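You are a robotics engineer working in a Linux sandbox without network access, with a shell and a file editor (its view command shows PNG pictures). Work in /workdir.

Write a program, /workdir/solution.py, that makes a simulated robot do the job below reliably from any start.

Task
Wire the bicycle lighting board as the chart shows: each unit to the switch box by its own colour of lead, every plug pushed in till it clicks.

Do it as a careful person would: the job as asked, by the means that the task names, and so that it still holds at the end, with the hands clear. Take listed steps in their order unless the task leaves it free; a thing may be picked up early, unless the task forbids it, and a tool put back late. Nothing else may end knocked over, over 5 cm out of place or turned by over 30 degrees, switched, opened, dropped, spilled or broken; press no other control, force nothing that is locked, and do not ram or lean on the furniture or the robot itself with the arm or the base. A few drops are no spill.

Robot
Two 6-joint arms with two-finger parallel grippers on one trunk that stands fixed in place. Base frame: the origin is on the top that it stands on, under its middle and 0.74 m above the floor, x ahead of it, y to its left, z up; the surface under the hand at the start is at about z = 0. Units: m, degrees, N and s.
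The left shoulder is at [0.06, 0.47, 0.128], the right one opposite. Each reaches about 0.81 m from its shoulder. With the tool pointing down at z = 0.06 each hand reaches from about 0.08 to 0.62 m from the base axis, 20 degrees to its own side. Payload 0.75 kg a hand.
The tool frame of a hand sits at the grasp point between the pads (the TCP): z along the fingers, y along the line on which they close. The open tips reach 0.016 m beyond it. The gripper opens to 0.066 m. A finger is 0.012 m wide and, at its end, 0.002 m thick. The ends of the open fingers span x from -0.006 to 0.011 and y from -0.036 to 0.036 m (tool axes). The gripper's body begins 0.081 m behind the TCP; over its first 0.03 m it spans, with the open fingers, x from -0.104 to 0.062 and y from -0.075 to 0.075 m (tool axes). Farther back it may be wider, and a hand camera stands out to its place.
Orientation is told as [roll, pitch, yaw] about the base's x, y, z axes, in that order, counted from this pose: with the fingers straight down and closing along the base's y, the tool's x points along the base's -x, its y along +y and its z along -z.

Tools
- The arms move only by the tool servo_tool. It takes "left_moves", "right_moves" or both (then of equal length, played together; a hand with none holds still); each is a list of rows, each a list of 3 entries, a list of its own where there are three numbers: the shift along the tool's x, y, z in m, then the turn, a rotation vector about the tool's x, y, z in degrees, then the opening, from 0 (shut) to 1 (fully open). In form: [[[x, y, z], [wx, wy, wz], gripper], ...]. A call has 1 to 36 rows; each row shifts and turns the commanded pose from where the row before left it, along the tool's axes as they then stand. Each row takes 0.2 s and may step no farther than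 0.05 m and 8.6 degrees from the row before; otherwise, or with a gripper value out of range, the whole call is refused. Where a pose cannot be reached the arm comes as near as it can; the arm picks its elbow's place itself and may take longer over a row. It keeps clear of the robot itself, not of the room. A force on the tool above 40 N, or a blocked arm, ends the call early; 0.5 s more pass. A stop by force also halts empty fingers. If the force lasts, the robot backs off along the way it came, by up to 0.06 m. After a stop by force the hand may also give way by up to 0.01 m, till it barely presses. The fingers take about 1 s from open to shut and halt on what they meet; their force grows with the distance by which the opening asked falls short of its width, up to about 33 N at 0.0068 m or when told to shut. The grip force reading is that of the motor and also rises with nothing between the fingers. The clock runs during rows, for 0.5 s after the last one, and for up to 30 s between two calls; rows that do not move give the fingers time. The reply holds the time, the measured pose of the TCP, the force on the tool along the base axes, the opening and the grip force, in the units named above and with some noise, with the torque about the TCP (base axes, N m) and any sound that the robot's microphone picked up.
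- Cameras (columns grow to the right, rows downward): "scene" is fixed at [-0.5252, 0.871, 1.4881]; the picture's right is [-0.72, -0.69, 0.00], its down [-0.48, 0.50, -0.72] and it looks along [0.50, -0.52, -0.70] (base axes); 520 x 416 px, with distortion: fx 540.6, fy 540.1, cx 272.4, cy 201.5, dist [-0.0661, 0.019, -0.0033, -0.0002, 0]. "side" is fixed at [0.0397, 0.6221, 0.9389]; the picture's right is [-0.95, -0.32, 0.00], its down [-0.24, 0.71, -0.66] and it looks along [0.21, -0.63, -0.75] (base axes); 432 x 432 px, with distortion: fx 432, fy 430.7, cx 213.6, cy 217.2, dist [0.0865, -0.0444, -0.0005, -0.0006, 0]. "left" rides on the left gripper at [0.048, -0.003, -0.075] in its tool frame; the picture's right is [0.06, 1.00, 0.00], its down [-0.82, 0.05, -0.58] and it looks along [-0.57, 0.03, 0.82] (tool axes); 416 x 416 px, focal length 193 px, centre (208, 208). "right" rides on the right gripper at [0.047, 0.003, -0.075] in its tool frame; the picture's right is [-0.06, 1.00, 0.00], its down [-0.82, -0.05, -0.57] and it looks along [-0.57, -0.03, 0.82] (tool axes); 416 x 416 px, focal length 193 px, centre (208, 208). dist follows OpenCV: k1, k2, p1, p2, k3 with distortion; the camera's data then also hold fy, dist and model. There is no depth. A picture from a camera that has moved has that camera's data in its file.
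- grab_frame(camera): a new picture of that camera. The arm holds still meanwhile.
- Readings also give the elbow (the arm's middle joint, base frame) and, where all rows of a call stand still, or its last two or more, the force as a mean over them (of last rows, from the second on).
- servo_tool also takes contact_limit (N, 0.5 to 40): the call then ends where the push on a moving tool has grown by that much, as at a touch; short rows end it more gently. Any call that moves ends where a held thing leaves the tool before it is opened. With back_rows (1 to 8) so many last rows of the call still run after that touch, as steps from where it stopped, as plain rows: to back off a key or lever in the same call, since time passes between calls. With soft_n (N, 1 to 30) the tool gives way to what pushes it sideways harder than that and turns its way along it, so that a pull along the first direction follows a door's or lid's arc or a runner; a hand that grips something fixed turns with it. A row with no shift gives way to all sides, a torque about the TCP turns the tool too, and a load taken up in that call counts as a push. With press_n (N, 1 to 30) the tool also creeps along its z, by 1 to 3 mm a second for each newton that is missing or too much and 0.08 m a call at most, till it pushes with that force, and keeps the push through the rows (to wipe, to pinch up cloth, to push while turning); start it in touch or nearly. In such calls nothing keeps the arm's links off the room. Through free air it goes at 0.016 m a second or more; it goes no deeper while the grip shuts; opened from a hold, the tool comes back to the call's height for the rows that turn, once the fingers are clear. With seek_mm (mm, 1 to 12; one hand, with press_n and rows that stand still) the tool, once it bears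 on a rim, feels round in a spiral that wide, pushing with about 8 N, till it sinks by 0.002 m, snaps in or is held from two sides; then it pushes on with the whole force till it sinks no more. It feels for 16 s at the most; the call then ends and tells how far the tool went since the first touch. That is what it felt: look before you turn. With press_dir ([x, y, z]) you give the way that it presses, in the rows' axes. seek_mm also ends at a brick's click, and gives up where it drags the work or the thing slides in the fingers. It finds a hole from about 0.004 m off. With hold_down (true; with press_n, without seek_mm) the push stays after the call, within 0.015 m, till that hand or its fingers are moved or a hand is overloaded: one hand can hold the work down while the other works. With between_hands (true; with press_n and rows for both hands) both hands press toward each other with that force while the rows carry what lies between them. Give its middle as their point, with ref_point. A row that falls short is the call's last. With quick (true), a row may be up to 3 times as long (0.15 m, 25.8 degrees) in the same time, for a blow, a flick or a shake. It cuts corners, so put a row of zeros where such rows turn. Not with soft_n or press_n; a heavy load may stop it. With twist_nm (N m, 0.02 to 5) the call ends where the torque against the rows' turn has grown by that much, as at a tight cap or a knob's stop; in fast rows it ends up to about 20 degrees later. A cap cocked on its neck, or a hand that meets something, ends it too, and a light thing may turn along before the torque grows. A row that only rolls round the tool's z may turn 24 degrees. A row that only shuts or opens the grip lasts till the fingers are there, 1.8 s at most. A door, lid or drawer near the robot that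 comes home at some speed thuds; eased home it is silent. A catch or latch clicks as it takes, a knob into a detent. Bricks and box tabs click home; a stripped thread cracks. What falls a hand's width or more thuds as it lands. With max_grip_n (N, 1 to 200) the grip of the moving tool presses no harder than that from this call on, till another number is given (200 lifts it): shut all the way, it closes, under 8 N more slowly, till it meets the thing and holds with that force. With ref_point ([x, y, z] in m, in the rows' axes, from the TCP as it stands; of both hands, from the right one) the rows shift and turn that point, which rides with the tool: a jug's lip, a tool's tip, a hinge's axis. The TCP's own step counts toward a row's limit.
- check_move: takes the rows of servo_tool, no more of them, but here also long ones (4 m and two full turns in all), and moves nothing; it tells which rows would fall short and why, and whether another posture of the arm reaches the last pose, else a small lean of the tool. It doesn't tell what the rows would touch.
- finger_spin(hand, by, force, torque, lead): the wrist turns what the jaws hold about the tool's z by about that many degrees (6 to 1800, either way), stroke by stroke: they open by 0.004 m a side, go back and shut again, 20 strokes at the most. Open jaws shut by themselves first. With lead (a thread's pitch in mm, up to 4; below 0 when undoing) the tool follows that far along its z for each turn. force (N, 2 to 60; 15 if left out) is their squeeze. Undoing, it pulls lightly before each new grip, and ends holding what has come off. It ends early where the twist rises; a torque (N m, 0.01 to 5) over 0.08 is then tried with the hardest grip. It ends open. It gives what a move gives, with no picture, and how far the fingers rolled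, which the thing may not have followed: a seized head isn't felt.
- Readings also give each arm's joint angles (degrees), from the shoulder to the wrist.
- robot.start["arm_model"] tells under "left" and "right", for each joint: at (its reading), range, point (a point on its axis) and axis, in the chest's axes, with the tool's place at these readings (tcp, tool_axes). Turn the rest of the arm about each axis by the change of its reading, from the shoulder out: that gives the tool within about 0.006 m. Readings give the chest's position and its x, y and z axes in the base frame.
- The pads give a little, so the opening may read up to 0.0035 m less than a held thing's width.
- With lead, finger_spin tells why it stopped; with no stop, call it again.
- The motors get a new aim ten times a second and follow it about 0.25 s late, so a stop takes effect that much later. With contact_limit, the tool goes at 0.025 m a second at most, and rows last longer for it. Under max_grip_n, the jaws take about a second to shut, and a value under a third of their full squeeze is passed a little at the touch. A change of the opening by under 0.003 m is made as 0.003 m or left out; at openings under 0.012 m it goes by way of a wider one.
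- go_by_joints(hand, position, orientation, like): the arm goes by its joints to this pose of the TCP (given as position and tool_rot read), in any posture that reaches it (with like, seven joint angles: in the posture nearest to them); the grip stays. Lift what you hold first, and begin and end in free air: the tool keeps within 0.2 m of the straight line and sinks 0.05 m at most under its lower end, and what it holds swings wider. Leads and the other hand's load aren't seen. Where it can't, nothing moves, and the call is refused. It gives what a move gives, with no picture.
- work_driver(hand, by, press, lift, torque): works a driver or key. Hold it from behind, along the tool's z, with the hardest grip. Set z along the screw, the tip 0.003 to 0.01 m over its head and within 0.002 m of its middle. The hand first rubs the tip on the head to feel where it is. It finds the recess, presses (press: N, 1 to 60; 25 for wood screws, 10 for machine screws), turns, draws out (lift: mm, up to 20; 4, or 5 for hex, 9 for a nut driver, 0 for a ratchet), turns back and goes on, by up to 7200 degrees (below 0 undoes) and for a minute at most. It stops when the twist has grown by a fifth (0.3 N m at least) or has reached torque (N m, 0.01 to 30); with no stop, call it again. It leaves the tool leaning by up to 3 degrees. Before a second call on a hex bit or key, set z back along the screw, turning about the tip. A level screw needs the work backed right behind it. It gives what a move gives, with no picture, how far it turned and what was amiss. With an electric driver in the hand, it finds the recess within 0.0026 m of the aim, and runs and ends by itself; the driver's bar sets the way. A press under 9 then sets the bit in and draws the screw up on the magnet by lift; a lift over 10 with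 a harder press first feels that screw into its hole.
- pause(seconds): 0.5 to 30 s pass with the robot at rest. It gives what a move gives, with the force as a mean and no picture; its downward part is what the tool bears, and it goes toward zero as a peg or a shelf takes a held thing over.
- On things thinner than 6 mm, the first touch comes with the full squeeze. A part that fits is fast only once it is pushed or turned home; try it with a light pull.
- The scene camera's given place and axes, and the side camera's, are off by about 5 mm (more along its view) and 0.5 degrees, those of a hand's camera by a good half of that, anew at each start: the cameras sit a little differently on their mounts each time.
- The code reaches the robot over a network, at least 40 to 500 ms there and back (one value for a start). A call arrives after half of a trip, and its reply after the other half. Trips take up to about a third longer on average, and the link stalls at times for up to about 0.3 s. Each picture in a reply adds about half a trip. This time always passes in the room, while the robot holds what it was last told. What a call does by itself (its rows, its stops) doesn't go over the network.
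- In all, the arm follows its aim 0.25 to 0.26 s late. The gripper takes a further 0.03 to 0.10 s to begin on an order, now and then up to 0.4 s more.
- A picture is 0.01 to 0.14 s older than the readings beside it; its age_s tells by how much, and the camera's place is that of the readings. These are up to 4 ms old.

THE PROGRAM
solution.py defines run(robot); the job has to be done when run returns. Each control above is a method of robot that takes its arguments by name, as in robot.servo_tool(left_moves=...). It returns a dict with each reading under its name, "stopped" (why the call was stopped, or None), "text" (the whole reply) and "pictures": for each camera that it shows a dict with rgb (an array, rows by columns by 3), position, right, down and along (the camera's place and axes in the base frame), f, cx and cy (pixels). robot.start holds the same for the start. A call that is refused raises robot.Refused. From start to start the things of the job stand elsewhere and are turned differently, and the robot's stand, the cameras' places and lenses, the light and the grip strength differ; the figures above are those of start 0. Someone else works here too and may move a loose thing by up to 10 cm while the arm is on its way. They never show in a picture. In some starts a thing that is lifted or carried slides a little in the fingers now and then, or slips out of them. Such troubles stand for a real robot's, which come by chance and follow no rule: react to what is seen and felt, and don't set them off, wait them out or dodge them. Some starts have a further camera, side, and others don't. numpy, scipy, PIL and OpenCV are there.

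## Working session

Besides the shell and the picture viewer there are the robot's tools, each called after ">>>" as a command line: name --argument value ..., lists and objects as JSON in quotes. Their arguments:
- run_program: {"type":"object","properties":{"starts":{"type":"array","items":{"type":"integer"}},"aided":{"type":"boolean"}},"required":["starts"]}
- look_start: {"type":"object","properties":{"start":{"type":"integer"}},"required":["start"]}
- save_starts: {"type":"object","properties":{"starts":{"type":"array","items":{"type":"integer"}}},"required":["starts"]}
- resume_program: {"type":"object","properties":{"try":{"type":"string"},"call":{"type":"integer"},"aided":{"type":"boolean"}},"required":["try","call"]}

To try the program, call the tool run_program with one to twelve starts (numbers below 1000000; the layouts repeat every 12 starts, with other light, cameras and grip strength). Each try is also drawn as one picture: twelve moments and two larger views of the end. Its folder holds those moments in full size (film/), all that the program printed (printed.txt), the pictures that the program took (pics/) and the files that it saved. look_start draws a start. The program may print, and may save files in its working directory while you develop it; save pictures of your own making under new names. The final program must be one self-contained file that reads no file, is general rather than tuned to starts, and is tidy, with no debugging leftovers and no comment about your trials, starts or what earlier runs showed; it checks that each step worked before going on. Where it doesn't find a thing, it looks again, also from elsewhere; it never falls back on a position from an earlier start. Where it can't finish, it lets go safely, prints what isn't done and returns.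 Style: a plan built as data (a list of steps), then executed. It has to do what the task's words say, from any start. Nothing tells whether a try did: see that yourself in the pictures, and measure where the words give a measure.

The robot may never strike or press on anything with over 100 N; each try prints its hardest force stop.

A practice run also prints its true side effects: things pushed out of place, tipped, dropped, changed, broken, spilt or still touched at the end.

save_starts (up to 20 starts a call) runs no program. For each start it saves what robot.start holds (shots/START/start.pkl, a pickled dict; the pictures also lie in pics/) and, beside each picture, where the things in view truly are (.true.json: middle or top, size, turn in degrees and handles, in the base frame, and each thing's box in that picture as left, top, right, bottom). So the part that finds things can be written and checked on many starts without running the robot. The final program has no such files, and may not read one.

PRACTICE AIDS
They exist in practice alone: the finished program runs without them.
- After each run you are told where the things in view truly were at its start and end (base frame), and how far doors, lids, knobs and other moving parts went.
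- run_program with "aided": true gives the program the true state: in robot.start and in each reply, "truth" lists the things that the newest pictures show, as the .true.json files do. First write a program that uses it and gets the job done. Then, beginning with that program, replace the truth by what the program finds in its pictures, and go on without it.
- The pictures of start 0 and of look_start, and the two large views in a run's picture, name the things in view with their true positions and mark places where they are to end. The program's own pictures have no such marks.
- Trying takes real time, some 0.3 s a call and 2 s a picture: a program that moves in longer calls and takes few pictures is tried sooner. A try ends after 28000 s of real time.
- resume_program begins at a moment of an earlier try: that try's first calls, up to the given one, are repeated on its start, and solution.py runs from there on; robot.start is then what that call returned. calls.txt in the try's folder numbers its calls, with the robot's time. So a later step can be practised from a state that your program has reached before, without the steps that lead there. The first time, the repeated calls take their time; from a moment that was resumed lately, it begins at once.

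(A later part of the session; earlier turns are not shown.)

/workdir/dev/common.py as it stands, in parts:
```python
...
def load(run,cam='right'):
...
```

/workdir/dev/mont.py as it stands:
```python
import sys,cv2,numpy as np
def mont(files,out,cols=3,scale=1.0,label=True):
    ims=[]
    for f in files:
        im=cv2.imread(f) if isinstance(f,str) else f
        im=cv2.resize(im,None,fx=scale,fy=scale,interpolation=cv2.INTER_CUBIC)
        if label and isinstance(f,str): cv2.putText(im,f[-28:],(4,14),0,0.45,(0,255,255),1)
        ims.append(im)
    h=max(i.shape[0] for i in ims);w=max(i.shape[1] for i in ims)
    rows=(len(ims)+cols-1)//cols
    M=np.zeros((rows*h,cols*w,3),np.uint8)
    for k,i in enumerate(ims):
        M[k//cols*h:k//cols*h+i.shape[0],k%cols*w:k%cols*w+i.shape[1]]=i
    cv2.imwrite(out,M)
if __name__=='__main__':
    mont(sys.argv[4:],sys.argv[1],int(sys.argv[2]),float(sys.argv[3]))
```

View /workdir/dev/a.png

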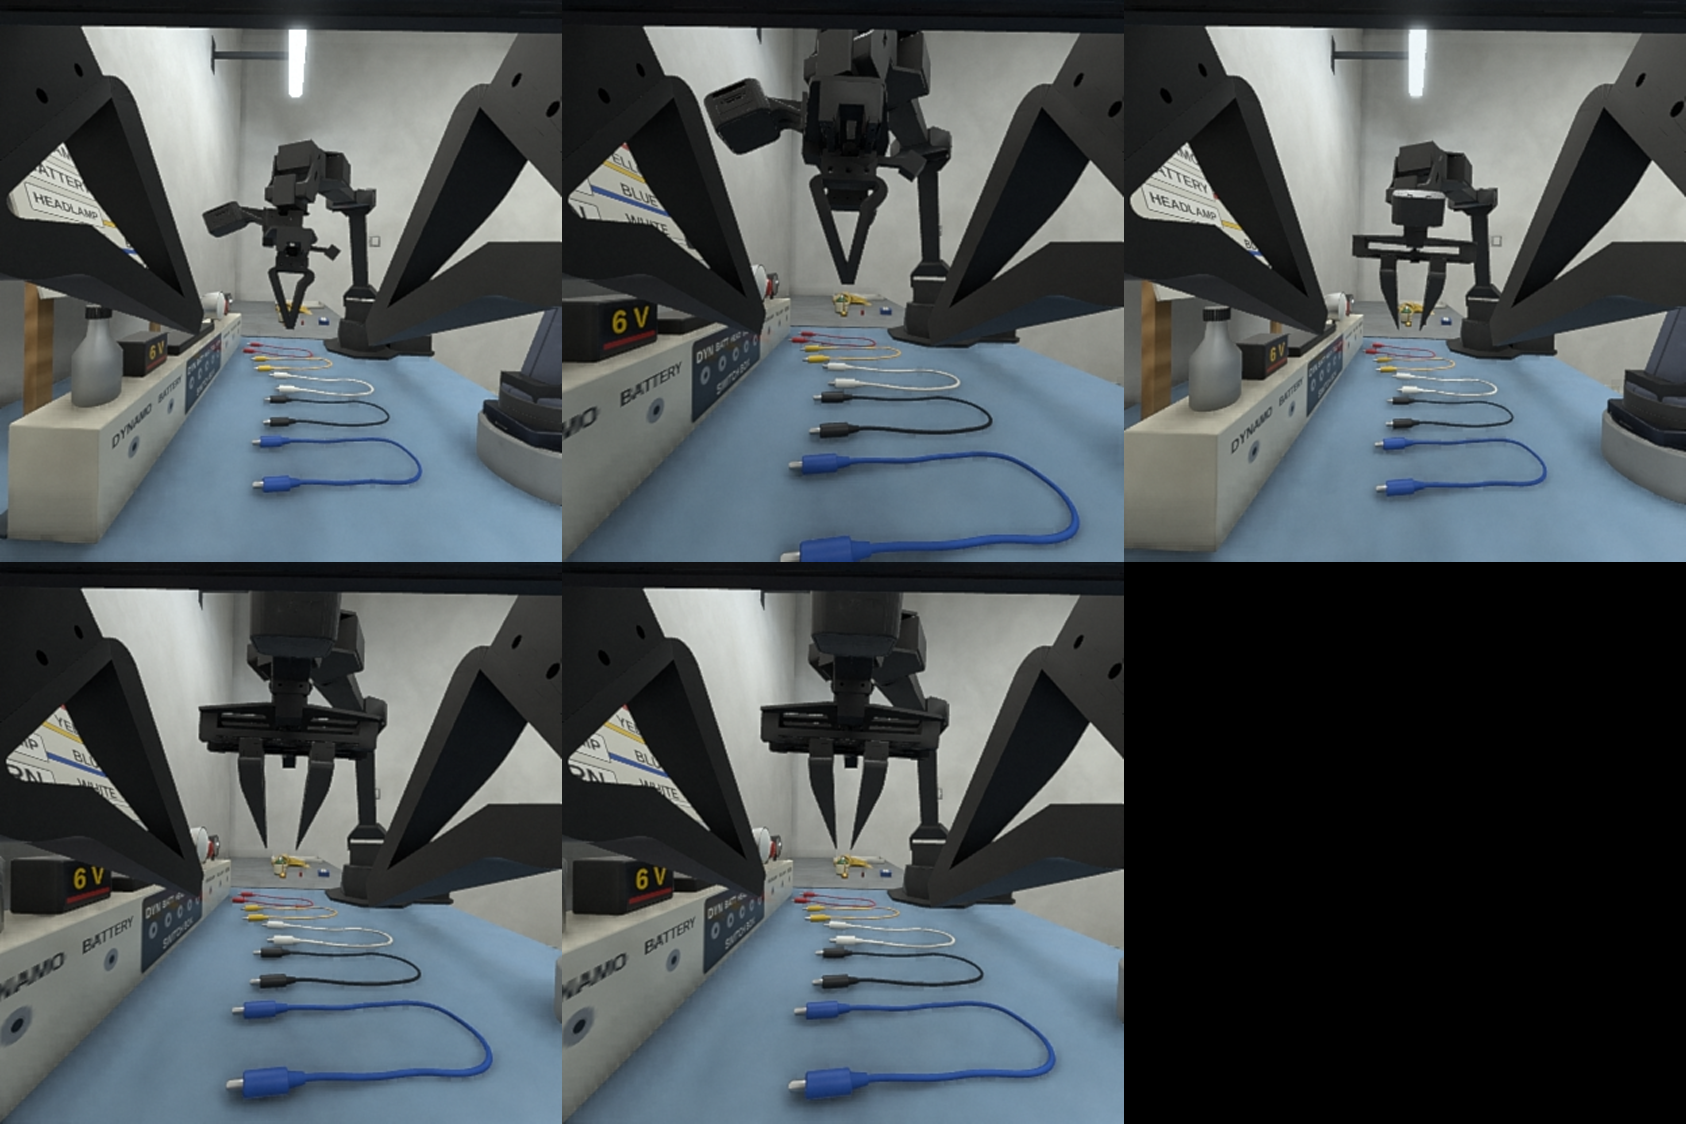

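```bash
cd /workdir; cat > dev/p1_geom.py <<'E'
import cv2
import numpy as np
from scipy.spatial.transform import Rotation

# Board frame: origin on the table under the middle socket, x into the face, y to the left, z up.
SOCKETS = {"DYNAMO": 0.215, "BATTERY": 0.140, "DYN": 0.072, "BATT": 0.036, "HEAD": 0.0, "TAIL": -0.036,
           "HORN": -0.072, "HEADLAMP": -0.145, "TAIL LAMP": -0.220, "HORN UNIT": -0.290}
SOCKET_Z, RING_R, HOLE_R = 0.043, 0.0085, 0.0033
PANEL_Y, PANEL_Z = 0.095, (0.0062, 0.0822)
FACE_Y, FACE_TOP = (-0.329, 0.259), 0.087

DOWN = np.diag([-1.0, 1.0, -1.0])
JOINTS = [0, 1, 3, 4, 5, 6]


def turn(vector):
    return cv2.Rodrigues(np.asarray(vector, float))[0]


def turn_of(matrix):
    return Rotation.from_matrix(matrix).as_rotvec()


def orthonormal(matrix):
    u, _, v = np.linalg.svd(matrix)
    return u @ v


def heading(yaw):
    return np.array([np.cos(yaw), np.sin(yaw), 0.0])


def wrap(angle):
    return (angle + np.pi) % (2 * np.pi) - np.pi


def attitude(yaw, tilt, roll=0.0):
    """Tool axes that face along yaw, the fingers tilted forward from straight down, rolled about the facing."""
    return turn([0, 0, yaw]) @ turn([roll, 0, 0]) @ turn([0, -tilt, 0]) @ DOWN


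class Chain:
    """Kinematics of one arm in the base frame."""

    def __init__(self, start, hand):
        model, chest = start["arm_model"][hand], np.array(start["chest position"])
        self.zero = np.radians(model["at"])[JOINTS]
        self.limits = np.radians(model["range"])[JOINTS]
        self.points = np.array(model["point"])[JOINTS] + chest
        self.axes = np.array(model["axis"])[JOINTS]
        self.axes /= np.linalg.norm(self.axes, axis=1, keepdims=True)
        self.tcp = np.array(model["tcp"]) + chest
        self.tool = orthonormal(np.array(model["tool_axes"]).T)

    def links(self, q):
        rot, shift, axes, points = np.eye(3), np.zeros(3), [], []
        for axis, point, angle in zip(self.axes, self.points, q - self.zero):
            axes.append(rot @ axis)
            points.append(rot @ point + shift)
            step = turn(axis * angle)
            shift = shift + rot @ (point - step @ point)
            rot = rot @ step
        return rot @ self.tcp + shift, rot @ self.tool, np.array(axes), np.array(points)

    def forward(self, q):
        return self.links(q)[:2]

    def inverse(self, position, rot, q):
        """Joint angles near q for this pose, or None."""
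        for _ in range(40):
            p, r, axes, points = self.links(q)
            error = np.r_[position - p, 0.2 * turn_of(rot @ r.T)]
            if np.abs(error).max() < 1e-6:
                return q
            jac = np.r_[np.cross(axes, p - points).T, 0.2 * axes.T]
            step = np.linalg.solve(jac.T @ jac + 1e-6 * np.eye(6), jac.T @ error)
            q = q + step * min(1.0, 0.4 / np.abs(step).max())
        return None


class Camera:
    """A pinhole camera with its picture; rot holds its right, down and viewing axes as columns."""

    def __init__(self, rgb, position, rot, focal, centre):
        self.rgb, self.position, self.rot, self.focal, self.centre = rgb, position, rot, focal, centre

    def moved(self, position, rot):
        return Camera(self.rgb, position, rot, self.focal, self.centre)

    def project(self, points):
        local = (points - self.position) @ self.rot
        depth = local[..., 2:]
        return np.where(depth > 0.01, local[..., :2] / np.maximum(depth, 0.01) * self.focal + self.centre, -1e4)

    def ray(self, pixels):
        flat = (np.asarray(pixels, float) - self.centre) / self.focal
        return np.concatenate([flat, np.ones_like(flat[..., :1])], -1) @ self.rot.T

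    def on_plane(self, pixels, axis, level):
        ray = self.ray(pixels)
        return self.position + ray * ((level - self.position[axis]) / ray[..., axis:axis + 1])

    def sees(self, points, margin=2):
        pixels = self.project(points)
        return ((pixels >= margin) & (pixels <= self.rgb.shape[0] - 1 - margin)).all(-1)

    def sample(self, image, points):
        return sample(image, self.project(points))

    def pixel_size(self, point):
        return ((point - self.position) @ self.rot[:, 2]) / self.focal


def sample(image, pixels):
    """Bilinear values of an image at an array of pixels."""
    grid = pixels.reshape(-1, pixels.shape[-2], 2).astype(np.float32)
    values = cv2.remap(image, grid[..., 0], grid[..., 1], cv2.INTER_LINEAR, borderMode=cv2.BORDER_REPLICATE)
    return values.reshape(pixels.shape[:-1] + image.shape[2:])


def peak(scores):
    """Best value of a score map and its place (row, column) to a fraction of a cell."""
    at = np.array(np.unravel_index(scores.argmax(), scores.shape))
    place = at.astype(float)
    for axis, step in enumerate(np.eye(scores.ndim, dtype=int)):
        if 0 < at[axis] < scores.shape[axis] - 1:
            low, mid, high = (scores[tuple(at + k * step)] for k in (-1, 0, 1))
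            place[axis] += 0.5 * (low - high) / min(low - 2 * mid + high, -1e-9)
    return float(scores.max()), place
E
cat > dev/p2_board.py <<'E'


def face_grid(ys, zs):
    y, z = np.meshgrid(ys, zs)
    return np.stack([np.zeros_like(y), y, z], -1)


def face_shade(points):
    """How bright the board's face is painted at these points."""
    y, z = points[..., 1], points[..., 2]
    shade = np.where((abs(y) < PANEL_Y) & (z > PANEL_Z[0]) & (z < PANEL_Z[1]), 0.28, 1.0)
    off = np.hypot(abs(y[..., None] - np.array(list(SOCKETS.values()))).min(-1), z - SOCKET_Z)
    return np.where(off < HOLE_R, 0.18, np.where(off < RING_R, 0.72, shade)).astype(np.float32)


def grey_of(camera):
    return camera.rgb.astype(np.float32).mean(-1)


def search_face(camera):
    """Looks for the whole face in a picture: the match, and the face's origin and yaw in the camera's frame of reference."""
    cell, grey = 0.003, grey_of(camera)
    ys, zs = np.arange(-0.2, 0.2001, cell), np.arange(0.004, 0.085, cell)
    model = cv2.GaussianBlur(face_shade(face_grid(ys, zs)), (0, 0), 0.8)
    wide = face_grid(np.arange(-0.5, 0.5, cell), np.arange(-0.05, 0.14, cell))
    best = (-1.0, None, None)
    for yaw in np.radians(np.arange(-24, 25, 3)):
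        rot = turn([0, 0, yaw])
        for ahead in np.arange(0.10, 0.42, 0.012):
            origin = np.r_[camera.position[:2], 0.0] + ahead * heading(yaw)
            score, at = peak(cv2.matchTemplate(camera.sample(grey, wide @ rot.T + origin), model, cv2.TM_CCOEFF_NORMED))
            if score > best[0]:
                corner = wide[0, 0] + [0, at[1] * cell - ys[0], at[0] * cell - zs[0]]
                best = (score, origin + rot @ corner, yaw)
    return best


def find_ring(camera, grey, y, reach, least=0.8):
    """Pixel of the socket near y on the face, or None."""
    cell, half, centre = 0.0005, 24, np.array([0.0, y, SOCKET_Z])
    blur = camera.pixel_size(centre) / cell
    view = centre - camera.position
    slant = view[0] / np.linalg.norm(view)
    if not 0 < blur < 4.5 or slant < 0.4 or not camera.sees(centre, 8):
        return None
    span = int(reach / cell)
    steps = np.arange(-half - span, half + span + 1) * cell
    grid = face_grid(y + steps, SOCKET_Z + steps)
    model = cv2.GaussianBlur(face_shade(grid), (0, 0), 0.8 * blur, sigmaY=0.8 * blur / slant ** 0.5)
    scores = cv2.matchTemplate(camera.sample(grey, grid), model[span:-span, span:-span], cv2.TM_CCOEFF_NORMED)
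    score, at = peak(scores)
    if score < least or min(at) < 1 or max(at) > 2 * span - 1:
        return None
    return camera.project(centre + [0, (at[1] - span) * cell, (at[0] - span) * cell])


def find_panel_edge(camera, grey, point, outward):
    """Pixel where the dark panel's edge crosses the line through point, or None."""
    size = camera.pixel_size(point)
    if not 0 < size < 0.0016 or not camera.sees(point, 8):
        return None
    across = np.arange(-0.0045, 0.00451, 0.00025)
    along = np.cross([1.0, 0, 0], outward)
    grid = point + across[:, None] * outward + np.linspace(-0.003, 0.003, 5)[:, None, None] * along
    strips = camera.sample(grey, grid)
    profile = strips.mean(0)
    dark, light = profile[:5].mean(), profile[-8:].max()
    if not 2.2 * dark < light < 6 * dark or strips.std(0).max() > 0.1 * (light - dark):
        return None
    rise = np.flatnonzero(profile > (dark + light) / 2)[0]
    if not 6 < rise < len(across) - 6:
        return None
    at = np.interp((dark + light) / 2, profile[rise - 1:rise + 1], across[rise - 1:rise + 1])
    return camera.project(point + at * outward)


def board_marks(camera, reach, edges):
    """Marks of the face in a picture, as rows of: point on the face, pixel, weighted direction in which it counts."""
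    grey, marks = grey_of(camera), []
    for y in SOCKETS.values():
        pixel = find_ring(camera, grey, y, reach)
        if pixel is not None:
            marks += [[0, y, SOCKET_Z, *pixel, 1, 0], [0, y, SOCKET_Z, *pixel, 0, 1]]
    spots = [([0, y, z], [0, 0, side]) for z, side in zip(PANEL_Z, (-1, 1)) for y in (-0.08, -0.055, 0.055, 0.08)]
    for point, outward in (np.array(spot, float) for spot in spots if edges):
        pixel = find_panel_edge(camera, grey, point, outward)
        if pixel is not None:
            du, dv = camera.project(point + [0, 0.005, 0]) - camera.project(point)
            marks.append([*point, *pixel, *(0.6 * np.array([-dv, du]) / np.hypot(du, dv))])
    return np.array(marks).reshape(-1, 7)


class Calibration:
    """Joint offsets, camera mount and board pose that best explain all pictures of the board from one hand."""

    SPREAD = np.r_[np.radians([0.001, 0.7, 0.7, 3, 3, 2]), [0.003, 0.003, 0.004], np.radians([0.35] * 3), 0.1, 0.1, 0.0007, 0.3]

    def __init__(self, chain):
        self.chain, self.shots = chain, []
        self.values, self.prior = np.zeros(16), np.zeros(16)

    def place_board(self, origin, yaw):
        self.values[12:] = self.prior[12:] = origin[0], origin[1], 0.0, yaw

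    def to_board(self, position, rot, values=None):
        values = self.values if values is None else values
        back = turn([0, 0, -values[15]])
        return back @ (position - values[12:15]), back @ rot

    def to_base(self, position, rot):
        forth = turn([0, 0, self.values[15]])
        return forth @ position + self.values[12:15], forth @ rot

    def tool(self, q):
        return self.to_board(*self.chain.forward(q + self.values[:6]))

    def joints(self, position, rot, near):
        q = self.chain.inverse(*self.to_base(position, rot), near + self.values[:6])
        return None if q is None else q - self.values[:6]

    def camera(self, q, mounted, values=None):
        """The true camera in the board frame, from joint readings and the camera as it is given in the tool frame."""
        values = self.values if values is None else values
        position, rot = self.chain.forward(q + values[:6])
        axes = rot @ mounted.rot
        position = position + rot @ mounted.position + axes @ values[6:9]
        return mounted.moved(*self.to_board(position, axes @ turn(values[9:12]), values))

    def misses(self, values):
        return np.concatenate([((self.camera(q, mounted, values).project(marks[:, :3]) - marks[:, 3:5]) * marks[:, 5:]).sum(1)
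                               for q, mounted, marks in self.shots])

    def fit(self, tolerances):
        """Robust least squares; returns the median miss in pixels."""
        for tolerance in tolerances:
            miss = self.misses(self.values)
            weight = 1 / (0.3 * np.sqrt(1 + (miss / tolerance) ** 2))
            jac = np.stack([self.misses(self.values + 1e-6 * unit) - miss for unit in np.eye(16)], 1) * 1e6 * weight[:, None]
            self.normal = jac.T @ jac + np.diag(self.SPREAD ** -2)
            self.values -= np.linalg.solve(self.normal, jac.T @ (miss * weight) + (self.values - self.prior) / self.SPREAD ** 2)
        return np.median(abs(self.misses(self.values)))
E
cat > dev/lib.py <<'E'
import glob,pickle,sys,time,os
_d=os.path.dirname(os.path.abspath(__file__))
for _f in sorted(glob.glob(_d+'/p[0-9]*_*.py')): exec(compile(open(_f).read(),_f,'exec'))
np.set_printoptions(precision=4,suppress=True,linewidth=170)
def rpy(r): return Rotation.from_euler('xyz',r,degrees=True).as_matrix()@DOWN
def load_old(run,hand='right'):
    L=pickle.load(open(f'runs/{run}/log.pkl','rb')); st=L[0][1]; last=st; out=[]; ch=Chain(st,hand)
    for e in L[1:]:
        if 'right_position' in e[2]: last=e[2]
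        if e[0]=='grab_frame' and e[1]['camera']==hand:
            p=e[2]['pictures'][hand]; q=ch.inverse(np.array(last[hand+'_position']),rpy(last[hand+'_tool_rot']),np.radians(last[hand+'_joint angles'])[JOINTS])
            t,R=ch.forward(q); Rc=orthonormal(np.stack([p['right'],p['down'],p['along']],1))
            out.append((q,Camera(p['rgb'],R.T@(p['position']-t),R.T@Rc,p['f'],np.array([p['cx'],p['cy']])-0.5)))
    return st,ch,out
E
cat > dev/t1.py <<'E'
from lib import *
for run in ('004_start1','004_start2','004_start7'):
    st,ch,V=load_old(run); cal=Calibration(ch)
    t=time.time(); s,o,yaw=search_face(cal.camera(*V[6])); print(run,s,o,np.degrees(yaw),time.time()-t)
    cal.place_board(o,yaw)
    for k in [6,10,14,18,2]+[k for k in range(len(V)) if k not in (6,10,14,18,2)]:
        m=board_marks(cal.camera(*V[k]),0.014 if len(cal.shots)<4 else 0.005,len(cal.shots)>=4)
        if len(m): 
            cal.shots.append((*V[k],m)); pre=cal.misses(cal.values)[-len(m):]; e=cal.fit([8,3,1,0.5] if len(cal.shots)<5 else [0.5,0.5])
            print(k,len(m),(m[:,2]!=SOCKET_Z).sum(),'pre',abs(pre).max().round(2),np.median(abs(pre)).round(2),'fit',e.round(3),np.degrees(cal.values[:6]).round(2),(cal.values[6:9]*1000).round(1),np.degrees(cal.values[9:12]).round(2),cal.values[12:])
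    print('sd',np.sqrt(np.diag(np.linalg.inv(cal.normal)))*np.r_[[57.3]*6,[1000]*3,[57.3]*3,1000,1000,1000,57.3])
    M=np.concatenate([s[2] for s in cal.shots]); e=cal.misses(cal.values)
    for z in (PANEL_Z[0],SOCKET_Z,PANEL_Z[1]): print(z,np.median(e[M[:,2]==z]),np.std(e[M[:,2]==z]))
    pickle.dump(cal.values,open(f'dev/cal_{run}.pkl','wb'))
E
python3 dev/t1.py
```

```text
004_start1 0.7908077836036682 [ 0.5924 -0.5217 -0.0211] 0.0 0.4854874610900879Traceback (most recent call last):
  File "/workdir/dev/t1.py", line 11, in <module>
    print('sd',np.sqrt(np.diag(np.linalg.inv(cal.normal)))*np.r_[[57.3]*6,[1000]*3,[57.3]*3,1000,1000,1000,57.3])
                                             ^^^^^^^^^^
AttributeError: 'Calibration' object has no attribute 'normal'
```

```bash
cd /workdir; python3 - <<'E'
import re
s=open('dev/p2_board.py').read()
a=s.index('def search_face'); b=s.index('def find_ring')
s=s[:a]+'''def search_face(camera):
    """Looks for the row of sockets in a picture: the match, and the face's origin and yaw in the camera's frame of reference."""
    cell, grey = 0.002, np.log(grey_of(camera) + 10)

    def detail(image):
        return cv2.GaussianBlur(image, (0, 0), 0.8) - cv2.GaussianBlur(image, (0, 0), 4.0)

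    ys, zs = np.arange(-0.17, 0.1701, cell), np.arange(0.030, 0.0561, cell)
    model = detail(np.log(face_shade(face_grid(ys, np.arange(0.0, 0.087, cell)))))[15:15 + len(zs)]
    wide = face_grid(np.arange(-0.42, 0.42, cell), np.arange(-0.02, 0.106, cell))
    best = (-1.0, None, None)
    for yaw in np.radians(np.arange(-20, 21, 2)):
        rot = turn([0, 0, yaw])
        for ahead in np.arange(0.12, 0.42, 0.008):
            origin = np.r_[camera.position[:2], 0.0] + ahead * heading(yaw)
            score, at = peak(cv2.matchTemplate(detail(camera.sample(grey, wide @ rot.T + origin)), model, cv2.TM_CCOEFF_NORMED))
            if score > best[0]:
                shift = wide[0, 0] + [0, at[1] * cell - ys[0], at[0] * cell - zs[0]]
                best = (score, origin + rot @ shift, yaw)
    return best


'''+s[b:]
open('dev/p2_board.py','w').write(s)
E
cat > dev/t0.py <<'E'
from lib import *
for run in ('004_start1','004_start2','004_start7'):
    st,ch,V=load_old(run); cal=Calibration(ch)
    for k in (4,6,8,10,12,14):
        t=time.time(); s,o,yaw=search_face(cal.camera(*V[k])); print(run,k,s,o,np.degrees(yaw),time.time()-t)
E
python3 dev/t0.py
```

```text
004_start1 4 0.856130838394165 [ 0.414  -0.1623 -0.0121] 0.0 1.3081316947937012
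004_start1 6 0.4864826202392578 [ 0.4301 -0.1747 -0.0046] -4.0 1.2248890399932861
004_start1 8 0.82588130235672 [ 0.4126 -0.1709 -0.0043] 0.0 1.2132105827331543
004_start1 10 0.6502532958984375 [ 0.4128 -0.1733  0.0037] 0.0 1.2189154624938965
004_start1 12 0.9008166193962097 [ 0.4095 -0.1724  0.0026] 0.0 1.084383487701416
004_start1 14 0.7245193719863892 [ 0.4149 -0.1746  0.0037] 0.0 1.2784111499786377
004_start2 4 0.7835108041763306 [ 0.4062 -0.1534  0.0135] -4.0 1.1282527446746826
004_start2 6 0.5167258381843567 [ 0.4209 -0.1598 -0.0125] -6.000000000000001 1.2206807136535645
004_start2 8 0.773815929889679 [ 0.4058 -0.1486 -0.0036] -2.0 1.266258716583252
004_start2 10 0.8161721229553223 [ 0.41   -0.1641 -0.0143] -4.0 1.2176144123077393
004_start2 12 0.8159322142601013 [ 0.4055 -0.1497 -0.0119] -2.0 1.102243185043335
004_start2 14 0.8182093501091003 [ 0.4113 -0.1608 -0.0175] -4.0 1.0707192420959473
004_start7 4 0.7475941777229309 [ 0.4649 -0.1467  0.0045] 0.0 1.1030912399291992
004_start7 6 0.590228259563446 [ 0.458  -0.1408  0.0055] 0.0 1.0449755191802979
004_start7 8 0.7071317434310913 [ 0.4604 -0.1446  0.0055] 0.0 1.1407601833343506
004_start7 10 0.5011336207389832 [ 0.5004 -0.1485 -0.0082] -10.0 1.2641665935516357
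004_start7 12 0.8308839797973633 [ 0.4655 -0.1438 -0.0023] 0.0 1.2302179336547852
004_start7 14 0.5040493607521057 [ 0.4628 -0.1386 -0.0017] -2.0 1.2338159084320068
```

```bash
cd /workdir; sed -i 's/V\[6\])); print/V[8])); print/; s/\[6,10,14,18,2\]/[8,12,10,14,18,2]/; s/not in (6,10,14,18,2)/not in (8,12,10,14,18,2)/' dev/t1.py; python3 dev/t1.py | awk 'NR<=14 || /start|sd|^0\.0|^3[23]/ || (NR>40 && NR<52)'
```

```text
004_start1 0.82588130235672 [ 0.4126 -0.1709 -0.0043] 0.0 1.3674917221069336
8 16 0 pre 3.04 1.76 fit 0.055 [-0.   -0.11 -0.1   0.13 -0.95  0.11] [ 0.   0.1 -0.2] [-0.01  0.01  0.01] [ 0.4149 -0.164  -0.     -0.014 ]
12 16 0 pre 3.67 0.68 fit 0.033 [-0.    0.35  0.14 -0.83 -2.68 -0.46] [ 0.1 -0.6 -1.6] [ 0.06 -0.03 -0.04] [ 0.4215 -0.1593  0.      0.0048]
10 6 0 pre 1.65 1.43 fit 0.059 [-0.    0.33  0.75 -0.87 -3.    0.33] [ 1.9  3.1 -0.9] [-0.06 -0.   -0.02] [ 0.4226 -0.1592 -0.0002 -0.007 ]
14 8 0 pre 0.59 0.4 fit 0.065 [-0.    0.34  0.52 -0.82 -2.77  0.12] [ 1.7  2.4 -0.3] [-0.02  0.04  0.  ] [ 0.4226 -0.1589 -0.0002 -0.0043]
18 4 0 pre 0.09 0.06 fit 0.057 [-0.    0.36  0.52 -0.83 -2.77  0.11] [ 1.6  2.5 -0.3] [-0.01  0.05  0.01] [ 0.4226 -0.159  -0.0002 -0.0041]
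2 6 0 pre 1.47 0.79 fit 0.079 [-0.    0.43  0.32 -0.75 -2.76  0.08] [4.1 2.1 0.4] [ 0.03 -0.05 -0.09] [ 0.4228 -0.1559 -0.0005 -0.0042]
0 14 4 pre 0.44 0.2 fit 0.076 [-0.    0.41  0.29 -0.75 -2.74  0.1 ] [4.6 1.6 0.7] [-0.03 -0.09 -0.12] [ 0.4229 -0.1555 -0.0004 -0.0051]
1 4 0 pre 1.15 0.3 fit 0.114 [-0.    0.45  0.29 -0.78 -2.76  0.11] [3.8 2.2 0.6] [ 0.04 -0.07 -0.09] [ 0.4232 -0.1562 -0.0004 -0.0051]
3 5 1 pre 0.33 0.05 fit 0.11 [-0.    0.45  0.31 -0.78 -2.77  0.12] [3.7 2.4 0.5] [ 0.08 -0.08 -0.1 ] [ 0.4232 -0.1563 -0.0005 -0.0051]
4 26 8 pre 0.37 0.22 fit 0.119 [-0.    0.4   0.32 -0.78 -2.76  0.1 ] [3.3 2.1 0.7] [ 0.13 -0.07 -0.09] [ 0.4231 -0.1568 -0.0007 -0.0056]
5 9 1 pre 0.61 0.21 fit 0.114 [-0.    0.44  0.28 -0.78 -2.74  0.08] [3.1 2.3 0.7] [ 0.15 -0.07 -0.09] [ 0.4232 -0.1569 -0.0008 -0.0051]
6 9 1 pre 0.29 0.07 fit 0.108 [-0.    0.45  0.26 -0.77 -2.72  0.07] [3.1 2.1 0.7] [ 0.14 -0.07 -0.09] [ 0.423  -0.1569 -0.0009 -0.0049]
7 2 0 pre 0.16 0.12 fit 0.108 [-0.    0.44  0.26 -0.77 -2.72  0.07] [3.1 2.2 0.7] [ 0.15 -0.08 -0.09] [ 0.423  -0.1569 -0.0009 -0.0048]
32 12 4 pre 0.28 0.06 fit 0.1 [-0.    0.46  0.33 -0.77 -2.77  0.1 ] [3.  2.7 1.1] [ 0.19 -0.08 -0.09] [ 0.4233 -0.1571 -0.0012 -0.0047]
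33 12 4 pre 0.25 0.11 fit 0.1 [-0.    0.46  0.33 -0.76 -2.78  0.1 ] [3.  2.7 1.1] [ 0.19 -0.09 -0.09] [ 0.4233 -0.1571 -0.0013 -0.0047]
sd [0.001  0.0343 0.0388 0.0232 0.0359 0.3445 0.4014 0.4606 0.228  0.0421 0.1981 0.2815 0.2434 0.3219 0.4974 0.033 ]
0.0062 0.0799975428989233 0.1493769647019194
0.043 -0.006192972458478607 0.1690034730373963
0.0822 -0.1384856950070824 0.14315395197570335
004_start2 0.773815929889679 [ 0.4058 -0.1486 -0.0036] -2.0 1.1716406345367432
8 18 0 pre 10.77 1.12 fit 0.037 [ 0.   -0.17 -0.14 -3.19  1.18 -0.51] [-0.   0.6 -0.7] [-0.02 -0.02 -0.04] [ 0.4203 -0.1638 -0.     -0.0119]
12 16 0 pre 1.6 1.29 fit 0.027 [ 0.    0.48 -0.25 -3.52  0.44  0.12] [-0.4  0.5 -4.9] [ 0.   -0.24 -0.16] [ 0.4208 -0.1634 -0.0001 -0.0195]
10 10 0 pre 0.23 0.16 fit 0.037 [ 0.    0.48 -0.33 -3.43  0.57  0.05] [-0.2 -0.1 -5.5] [-0.03 -0.22 -0.15] [ 0.4195 -0.1633 -0.0001 -0.019 ]
14 10 0 pre 0.92 0.63 fit 0.047 [ 0.    0.5  -0.15 -3.24  0.62  0.14] [-1.   0.9 -7.6] [-0.01 -0.14 -0.08] [ 0.4165 -0.1645 -0.     -0.0207]
18 11 3 pre 0.31 0.13 fit 0.049 [ 0.    0.57 -0.22 -3.23  0.66  0.12] [-1.   1.  -7.8] [-0.06 -0.12 -0.07] [ 0.4165 -0.1642  0.0001 -0.0204]
2 4 0 pre 0.71 0.62 fit 0.073 [ 0.    0.66 -0.36 -3.15  0.79  0.02] [-0.9  0.7 -8.1] [-0.08 -0.08 -0.05] [ 0.416  -0.1639 -0.     -0.0188]
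0 14 4 pre 0.44 0.21 fit 0.074 [ 0.    0.62 -0.34 -3.14  0.81 -0.  ] [-1.2  0.1 -8.2] [-0.16 -0.09 -0.05] [ 0.4158 -0.1643  0.     -0.0189]
1 4 0 pre 1.17 0.87 fit 0.082 [ 0.    0.73 -0.46 -3.15  0.85 -0.07] [-0.9  1.4 -7.9] [-0.01 -0.02 -0.02] [ 0.4164 -0.1633  0.0004 -0.0174]
3 5 1 pre 0.63 0.34 fit 0.086 [ 0.    0.71 -0.45 -3.14  0.85 -0.06] [-0.8  1.5 -7.8] [ 0.02 -0.05 -0.04] [ 0.4164 -0.1635  0.0003 -0.0178]
4 25 7 pre 0.29 0.15 fit 0.084 [ 0.    0.71 -0.4  -3.17  0.82 -0.03] [-1.4  2.1 -7.7] [ 0.09 -0.06 -0.03] [ 0.4167 -0.1642  0.0004 -0.0183]
5 9 3 pre 0.3 0.13 fit 0.086 [ 0.    0.7  -0.37 -3.17  0.79 -0.02] [-1.   2.1 -7.8] [ 0.05 -0.06 -0.04] [ 0.4166 -0.1639  0.0004 -0.0183]
32 10 4 pre 0.23 0.08 fit 0.091 [ 0.    0.59 -0.25 -3.17  0.7   0.01] [-1.1  1.8 -7.6] [ 0.04 -0.11 -0.06] [ 0.4167 -0.1643  0.0003 -0.0189]
33 10 4 pre 0.22 0.11 fit 0.093 [ 0.    0.59 -0.25 -3.17  0.7   0.01] [-1.1  1.8 -7.6] [ 0.04 -0.11 -0.06] [ 0.4167 -0.1643  0.0003 -0.0188]
sd [0.001  0.035  0.0411 0.0228 0.037  0.3451 0.4481 0.4612 0.2209 0.0434 0.1983 0.281  0.2613 0.3734 0.4207 0.0337]
0.0062 -0.0033577387841390288 0.10778465344700289
0.043 -0.012419932357829566 0.18378739207445507
0.0822 -0.07606037262192443 0.11865449965927424
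004_start7 0.7071317434310913 [ 0.4604 -0.1446  0.0055] 0.0 1.3777225017547607
32 14 4 pre 0.25 0.1 fit 0.088 [ 0.   -0.54  0.48  0.75  0.96 -0.57] [-3.4 -0.4 -2.2] [-0.2  -0.12 -0.05] [ 0.4547 -0.1524  0.0013  0.0062]
33 13 3 pre 0.31 0.19 fit 0.09 [ 0.   -0.53  0.46  0.74  0.97 -0.57] [-3.4 -0.3 -2.3] [-0.2  -0.12 -0.05] [ 0.4547 -0.1524  0.0013  0.0063]
sd [0.001  0.0447 0.048  0.0244 0.0431 0.3464 0.6103 0.5871 0.3051 0.0558 0.1998 0.2805 0.3086 0.5583 0.5701 0.0539]
0.0062 -0.08489016505564442 0.14472936963427602
0.043 -0.006036294859995905 0.17721680186846947
0.0822 0.07156378959005633 0.13691262562056739
```

```bash
cd /workdir; cat > dev/t2.py <<'E'
from lib import *
run='004_start1'
st,ch,V=load_old(run); cal=Calibration(ch); cal.values=pickle.load(open(f'dev/cal_{run}.pkl','rb'))
T=[t for t in st['truth'] if 'plug' in t['name']] if isinstance(st['truth'],list) else [t for t in st['truth']['things'] if 'plug' in t['name']]
tiles=[]
for t in T:
    c,_=cal.to_board(np.array(t['centre']),np.eye(3)); a=heading(np.radians(t['yaw']-90))
    cand=[]
    for k,v in enumerate(V):
        cam=cal.camera(*v); px=cam.project(np.array([c+0.03*a,c-0.035*a]))
        if (px>3).all() and (px[:,0]<412).all() and (px[:,1]<160).all():
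            d=c-cam.position; cand.append((np.linalg.norm(d)/(1-(d@a/np.linalg.norm(d))**2),k))
    for _,k in sorted(cand)[:1]:
        cam=cal.camera(*V[k]); n=np.cross(a,c-cam.position); n/=np.linalg.norm(n)
        S,W=np.meshgrid(np.arange(-0.045,0.035,0.0001),np.arange(-0.014,0.014,0.0001))
        im=cv2.remap(cam.rgb,*cam.project(c+S[...,None]*a+W[...,None]*n).astype(np.float32).transpose(2,0,1),cv2.INTER_CUBIC)[...,::-1].copy()
        for s in range(-45,35,5): cv2.line(im,((s+45)*10,0),((s+45)*10,15+15*(s%10==0)),(0,0,0),1); cv2.putText(im,str(s),((s+45)*10-8,45),0,0.35,(0,0,0))
        d=c-cam.position; cv2.putText(im,f'view {k} angle {np.degrees(np.arccos(d@a/np.linalg.norm(d))):.0f}',(5,270),0,0.5,(0,0,0))
        tiles.append(im)
from mont import mont
mont(tiles,'dev/a.png',2)
E
python3 dev/t2.py
```

```text
(no output)
```

View /workdir/dev/a.png

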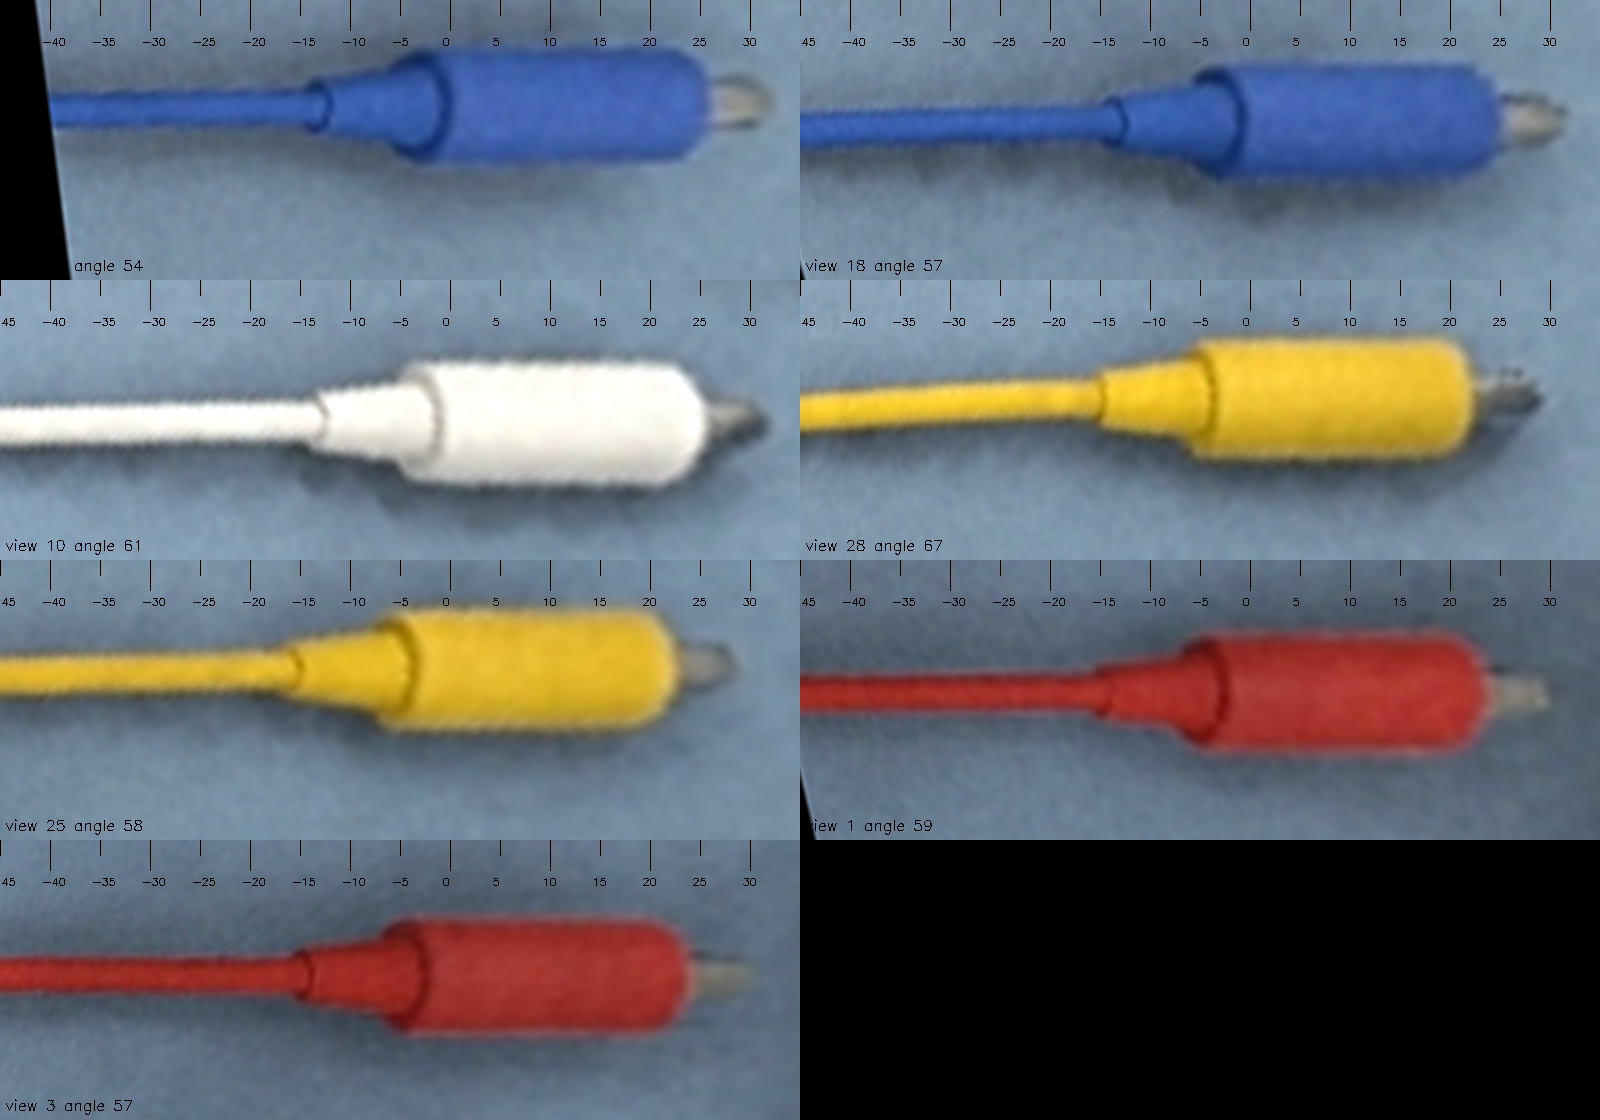

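>>> save_starts --starts '[13,16,18,19,20,25,28,30,31,32,37,40,42,43,44,49,52,54,55,56]'

```text
shots/13: start.pkl, pics/000_scene.true.json, pics/000_right.true.json, pics/000_left.true.json, pics/000_side.true.json
shots/16: start.pkl, pics/000_scene.true.json, pics/000_right.true.json, pics/000_left.true.json, pics/000_side.true.json
shots/18: start.pkl, pics/000_scene.true.json, pics/000_right.true.json, pics/000_left.true.json, pics/000_side.true.json
shots/19: start.pkl, pics/000_scene.true.json, pics/000_right.true.json, pics/000_left.true.json, pics/000_side.true.json
shots/20: start.pkl, pics/000_scene.true.json, pics/000_right.true.json, pics/000_left.true.json, pics/000_side.true.json
shots/25: start.pkl, pics/000_scene.true.json, pics/000_right.true.json, pics/000_left.true.json, pics/000_side.true.json
shots/28: start.pkl, pics/000_scene.true.json, pics/000_right.true.json, pics/000_left.true.json, pics/000_side.true.json
shots/30: start.pkl, pics/000_scene.true.json, pics/000_right.true.json, pics/000_left.true.json, pics/000_side.true.json
shots/31: start.pkl, pics/000_scene.true.json, pics/000_right.true.json, pics/000_left.true.json, pics/000_side.true.json
shots/32: start.pkl, pics/000_scene.true.json, pics/000_right.true.json, pics/000_left.true.json, pics/000_side.true.json
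shots/37: start.pkl, pics/000_scene.true.json, pics/000_right.true.json, pics/000_left.true.json, pics/000_side.true.json
shots/40: start.pkl, pics/000_scene.true.json, pics/000_right.true.json, pics/000_left.true.json, pics/000_side.true.json
shots/42: start.pkl, pics/000_scene.true.json, pics/000_right.true.json, pics/000_left.true.json, pics/000_side.true.json
shots/43: start.pkl, pics/000_scene.true.json, pics/000_right.true.json, pics/000_left.true.json, pics/000_side.true.json
shots/44: start.pkl, pics/000_scene.true.json, pics/000_right.true.json, pics/000_left.true.json, pics/000_side.true.json
shots/49: start.pkl, pics/000_scene.true.json, pics/000_right.true.json, pics/000_left.true.json, pics/000_side.true.json
shots/52: start.pkl, pics/000_scene.true.json, pics/000_right.true.json, pics/000_left.true.json, pics/000_side.true.json
shots/54: start.pkl, pics/000_scene.true.json, pics/000_right.true.json, pics/000_left.true.json, pics/000_side.true.json
shots/55: start.pkl, pics/000_scene.true.json, pics/000_right.true.json, pics/000_left.true.json, pics/000_side.true.json
shots/56: start.pkl, pics/000_scene.true.json, pics/000_right.true.json, pics/000_left.true.json, pics/000_side.true.json
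```

```bash
cd /workdir; python3 dev/mont.py dev/a.png 5 0.8 shots/{13,16,18,19,20,25,28,30,31,32,37,40,42,43,44,49,52,54,55,56}/pics/000_right.png; python3 - <<'E'
import json,glob,pickle
for s in (1,13,25,37,49,4,16,28):
    T=json.load(open(f'shots/{s}/pics/000_scene.true.json'))['things']
    st=pickle.load(open(f'shots/{s}/start.pkl','rb'))
    print(s,[t['centre'][:2] for t in T if 'plug' in t['name']][:5],list(st['pictures']),st['pictures']['right']['f'],st['right_position'])
E
```

```text
1 [[0.282, 0.046], [0.291, -0.018], [0.282, -0.061], [0.287, -0.124], [0.273, -0.164]] ['scene', 'right', 'left', 'side'] 192.9 [0.246, -0.3687, 0.3363]
13 [[0.282, 0.046], [0.291, -0.017], [0.282, -0.061], [0.287, -0.124], [0.273, -0.164]] ['scene', 'right', 'left', 'side'] 192.9 [0.2809, -0.3102, 0.3464]
25 [[0.282, 0.046], [0.291, -0.017], [0.282, -0.061], [0.287, -0.124], [0.273, -0.164]] ['scene', 'right', 'left', 'side'] 192.9 [0.2954, -0.3569, 0.2919]
37 [[0.282, 0.046], [0.291, -0.017], [0.282, -0.061], [0.287, -0.124], [0.273, -0.164]] ['scene', 'right', 'left', 'side'] 192.9 [0.279, -0.3118, 0.3388]
49 [[0.282, 0.046], [0.291, -0.018], [0.282, -0.061], [0.287, -0.124], [0.273, -0.164]] ['scene', 'right', 'left', 'side'] 192.9 [0.3811, -0.4632, 0.2915]
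4 [[0.312, 0.083], [0.334, 0.023], [0.276, -0.052], [0.285, -0.116], [0.367, -0.147]] ['scene', 'right', 'left', 'side'] 192.9 [0.2419, -0.3415, 0.3868]
16 [[0.312, 0.083], [0.334, 0.023], [0.276, -0.052], [0.285, -0.116], [0.367, -0.147]] ['scene', 'right', 'left', 'side'] 192.9 [0.2719, -0.318, 0.3492]
28 [[0.312, 0.083], [0.334, 0.023], [0.276, -0.052], [0.285, -0.116], [0.367, -0.147]] ['scene', 'right', 'left', 'side'] 192.9 [0.3149, -0.4559, 0.3199]
```

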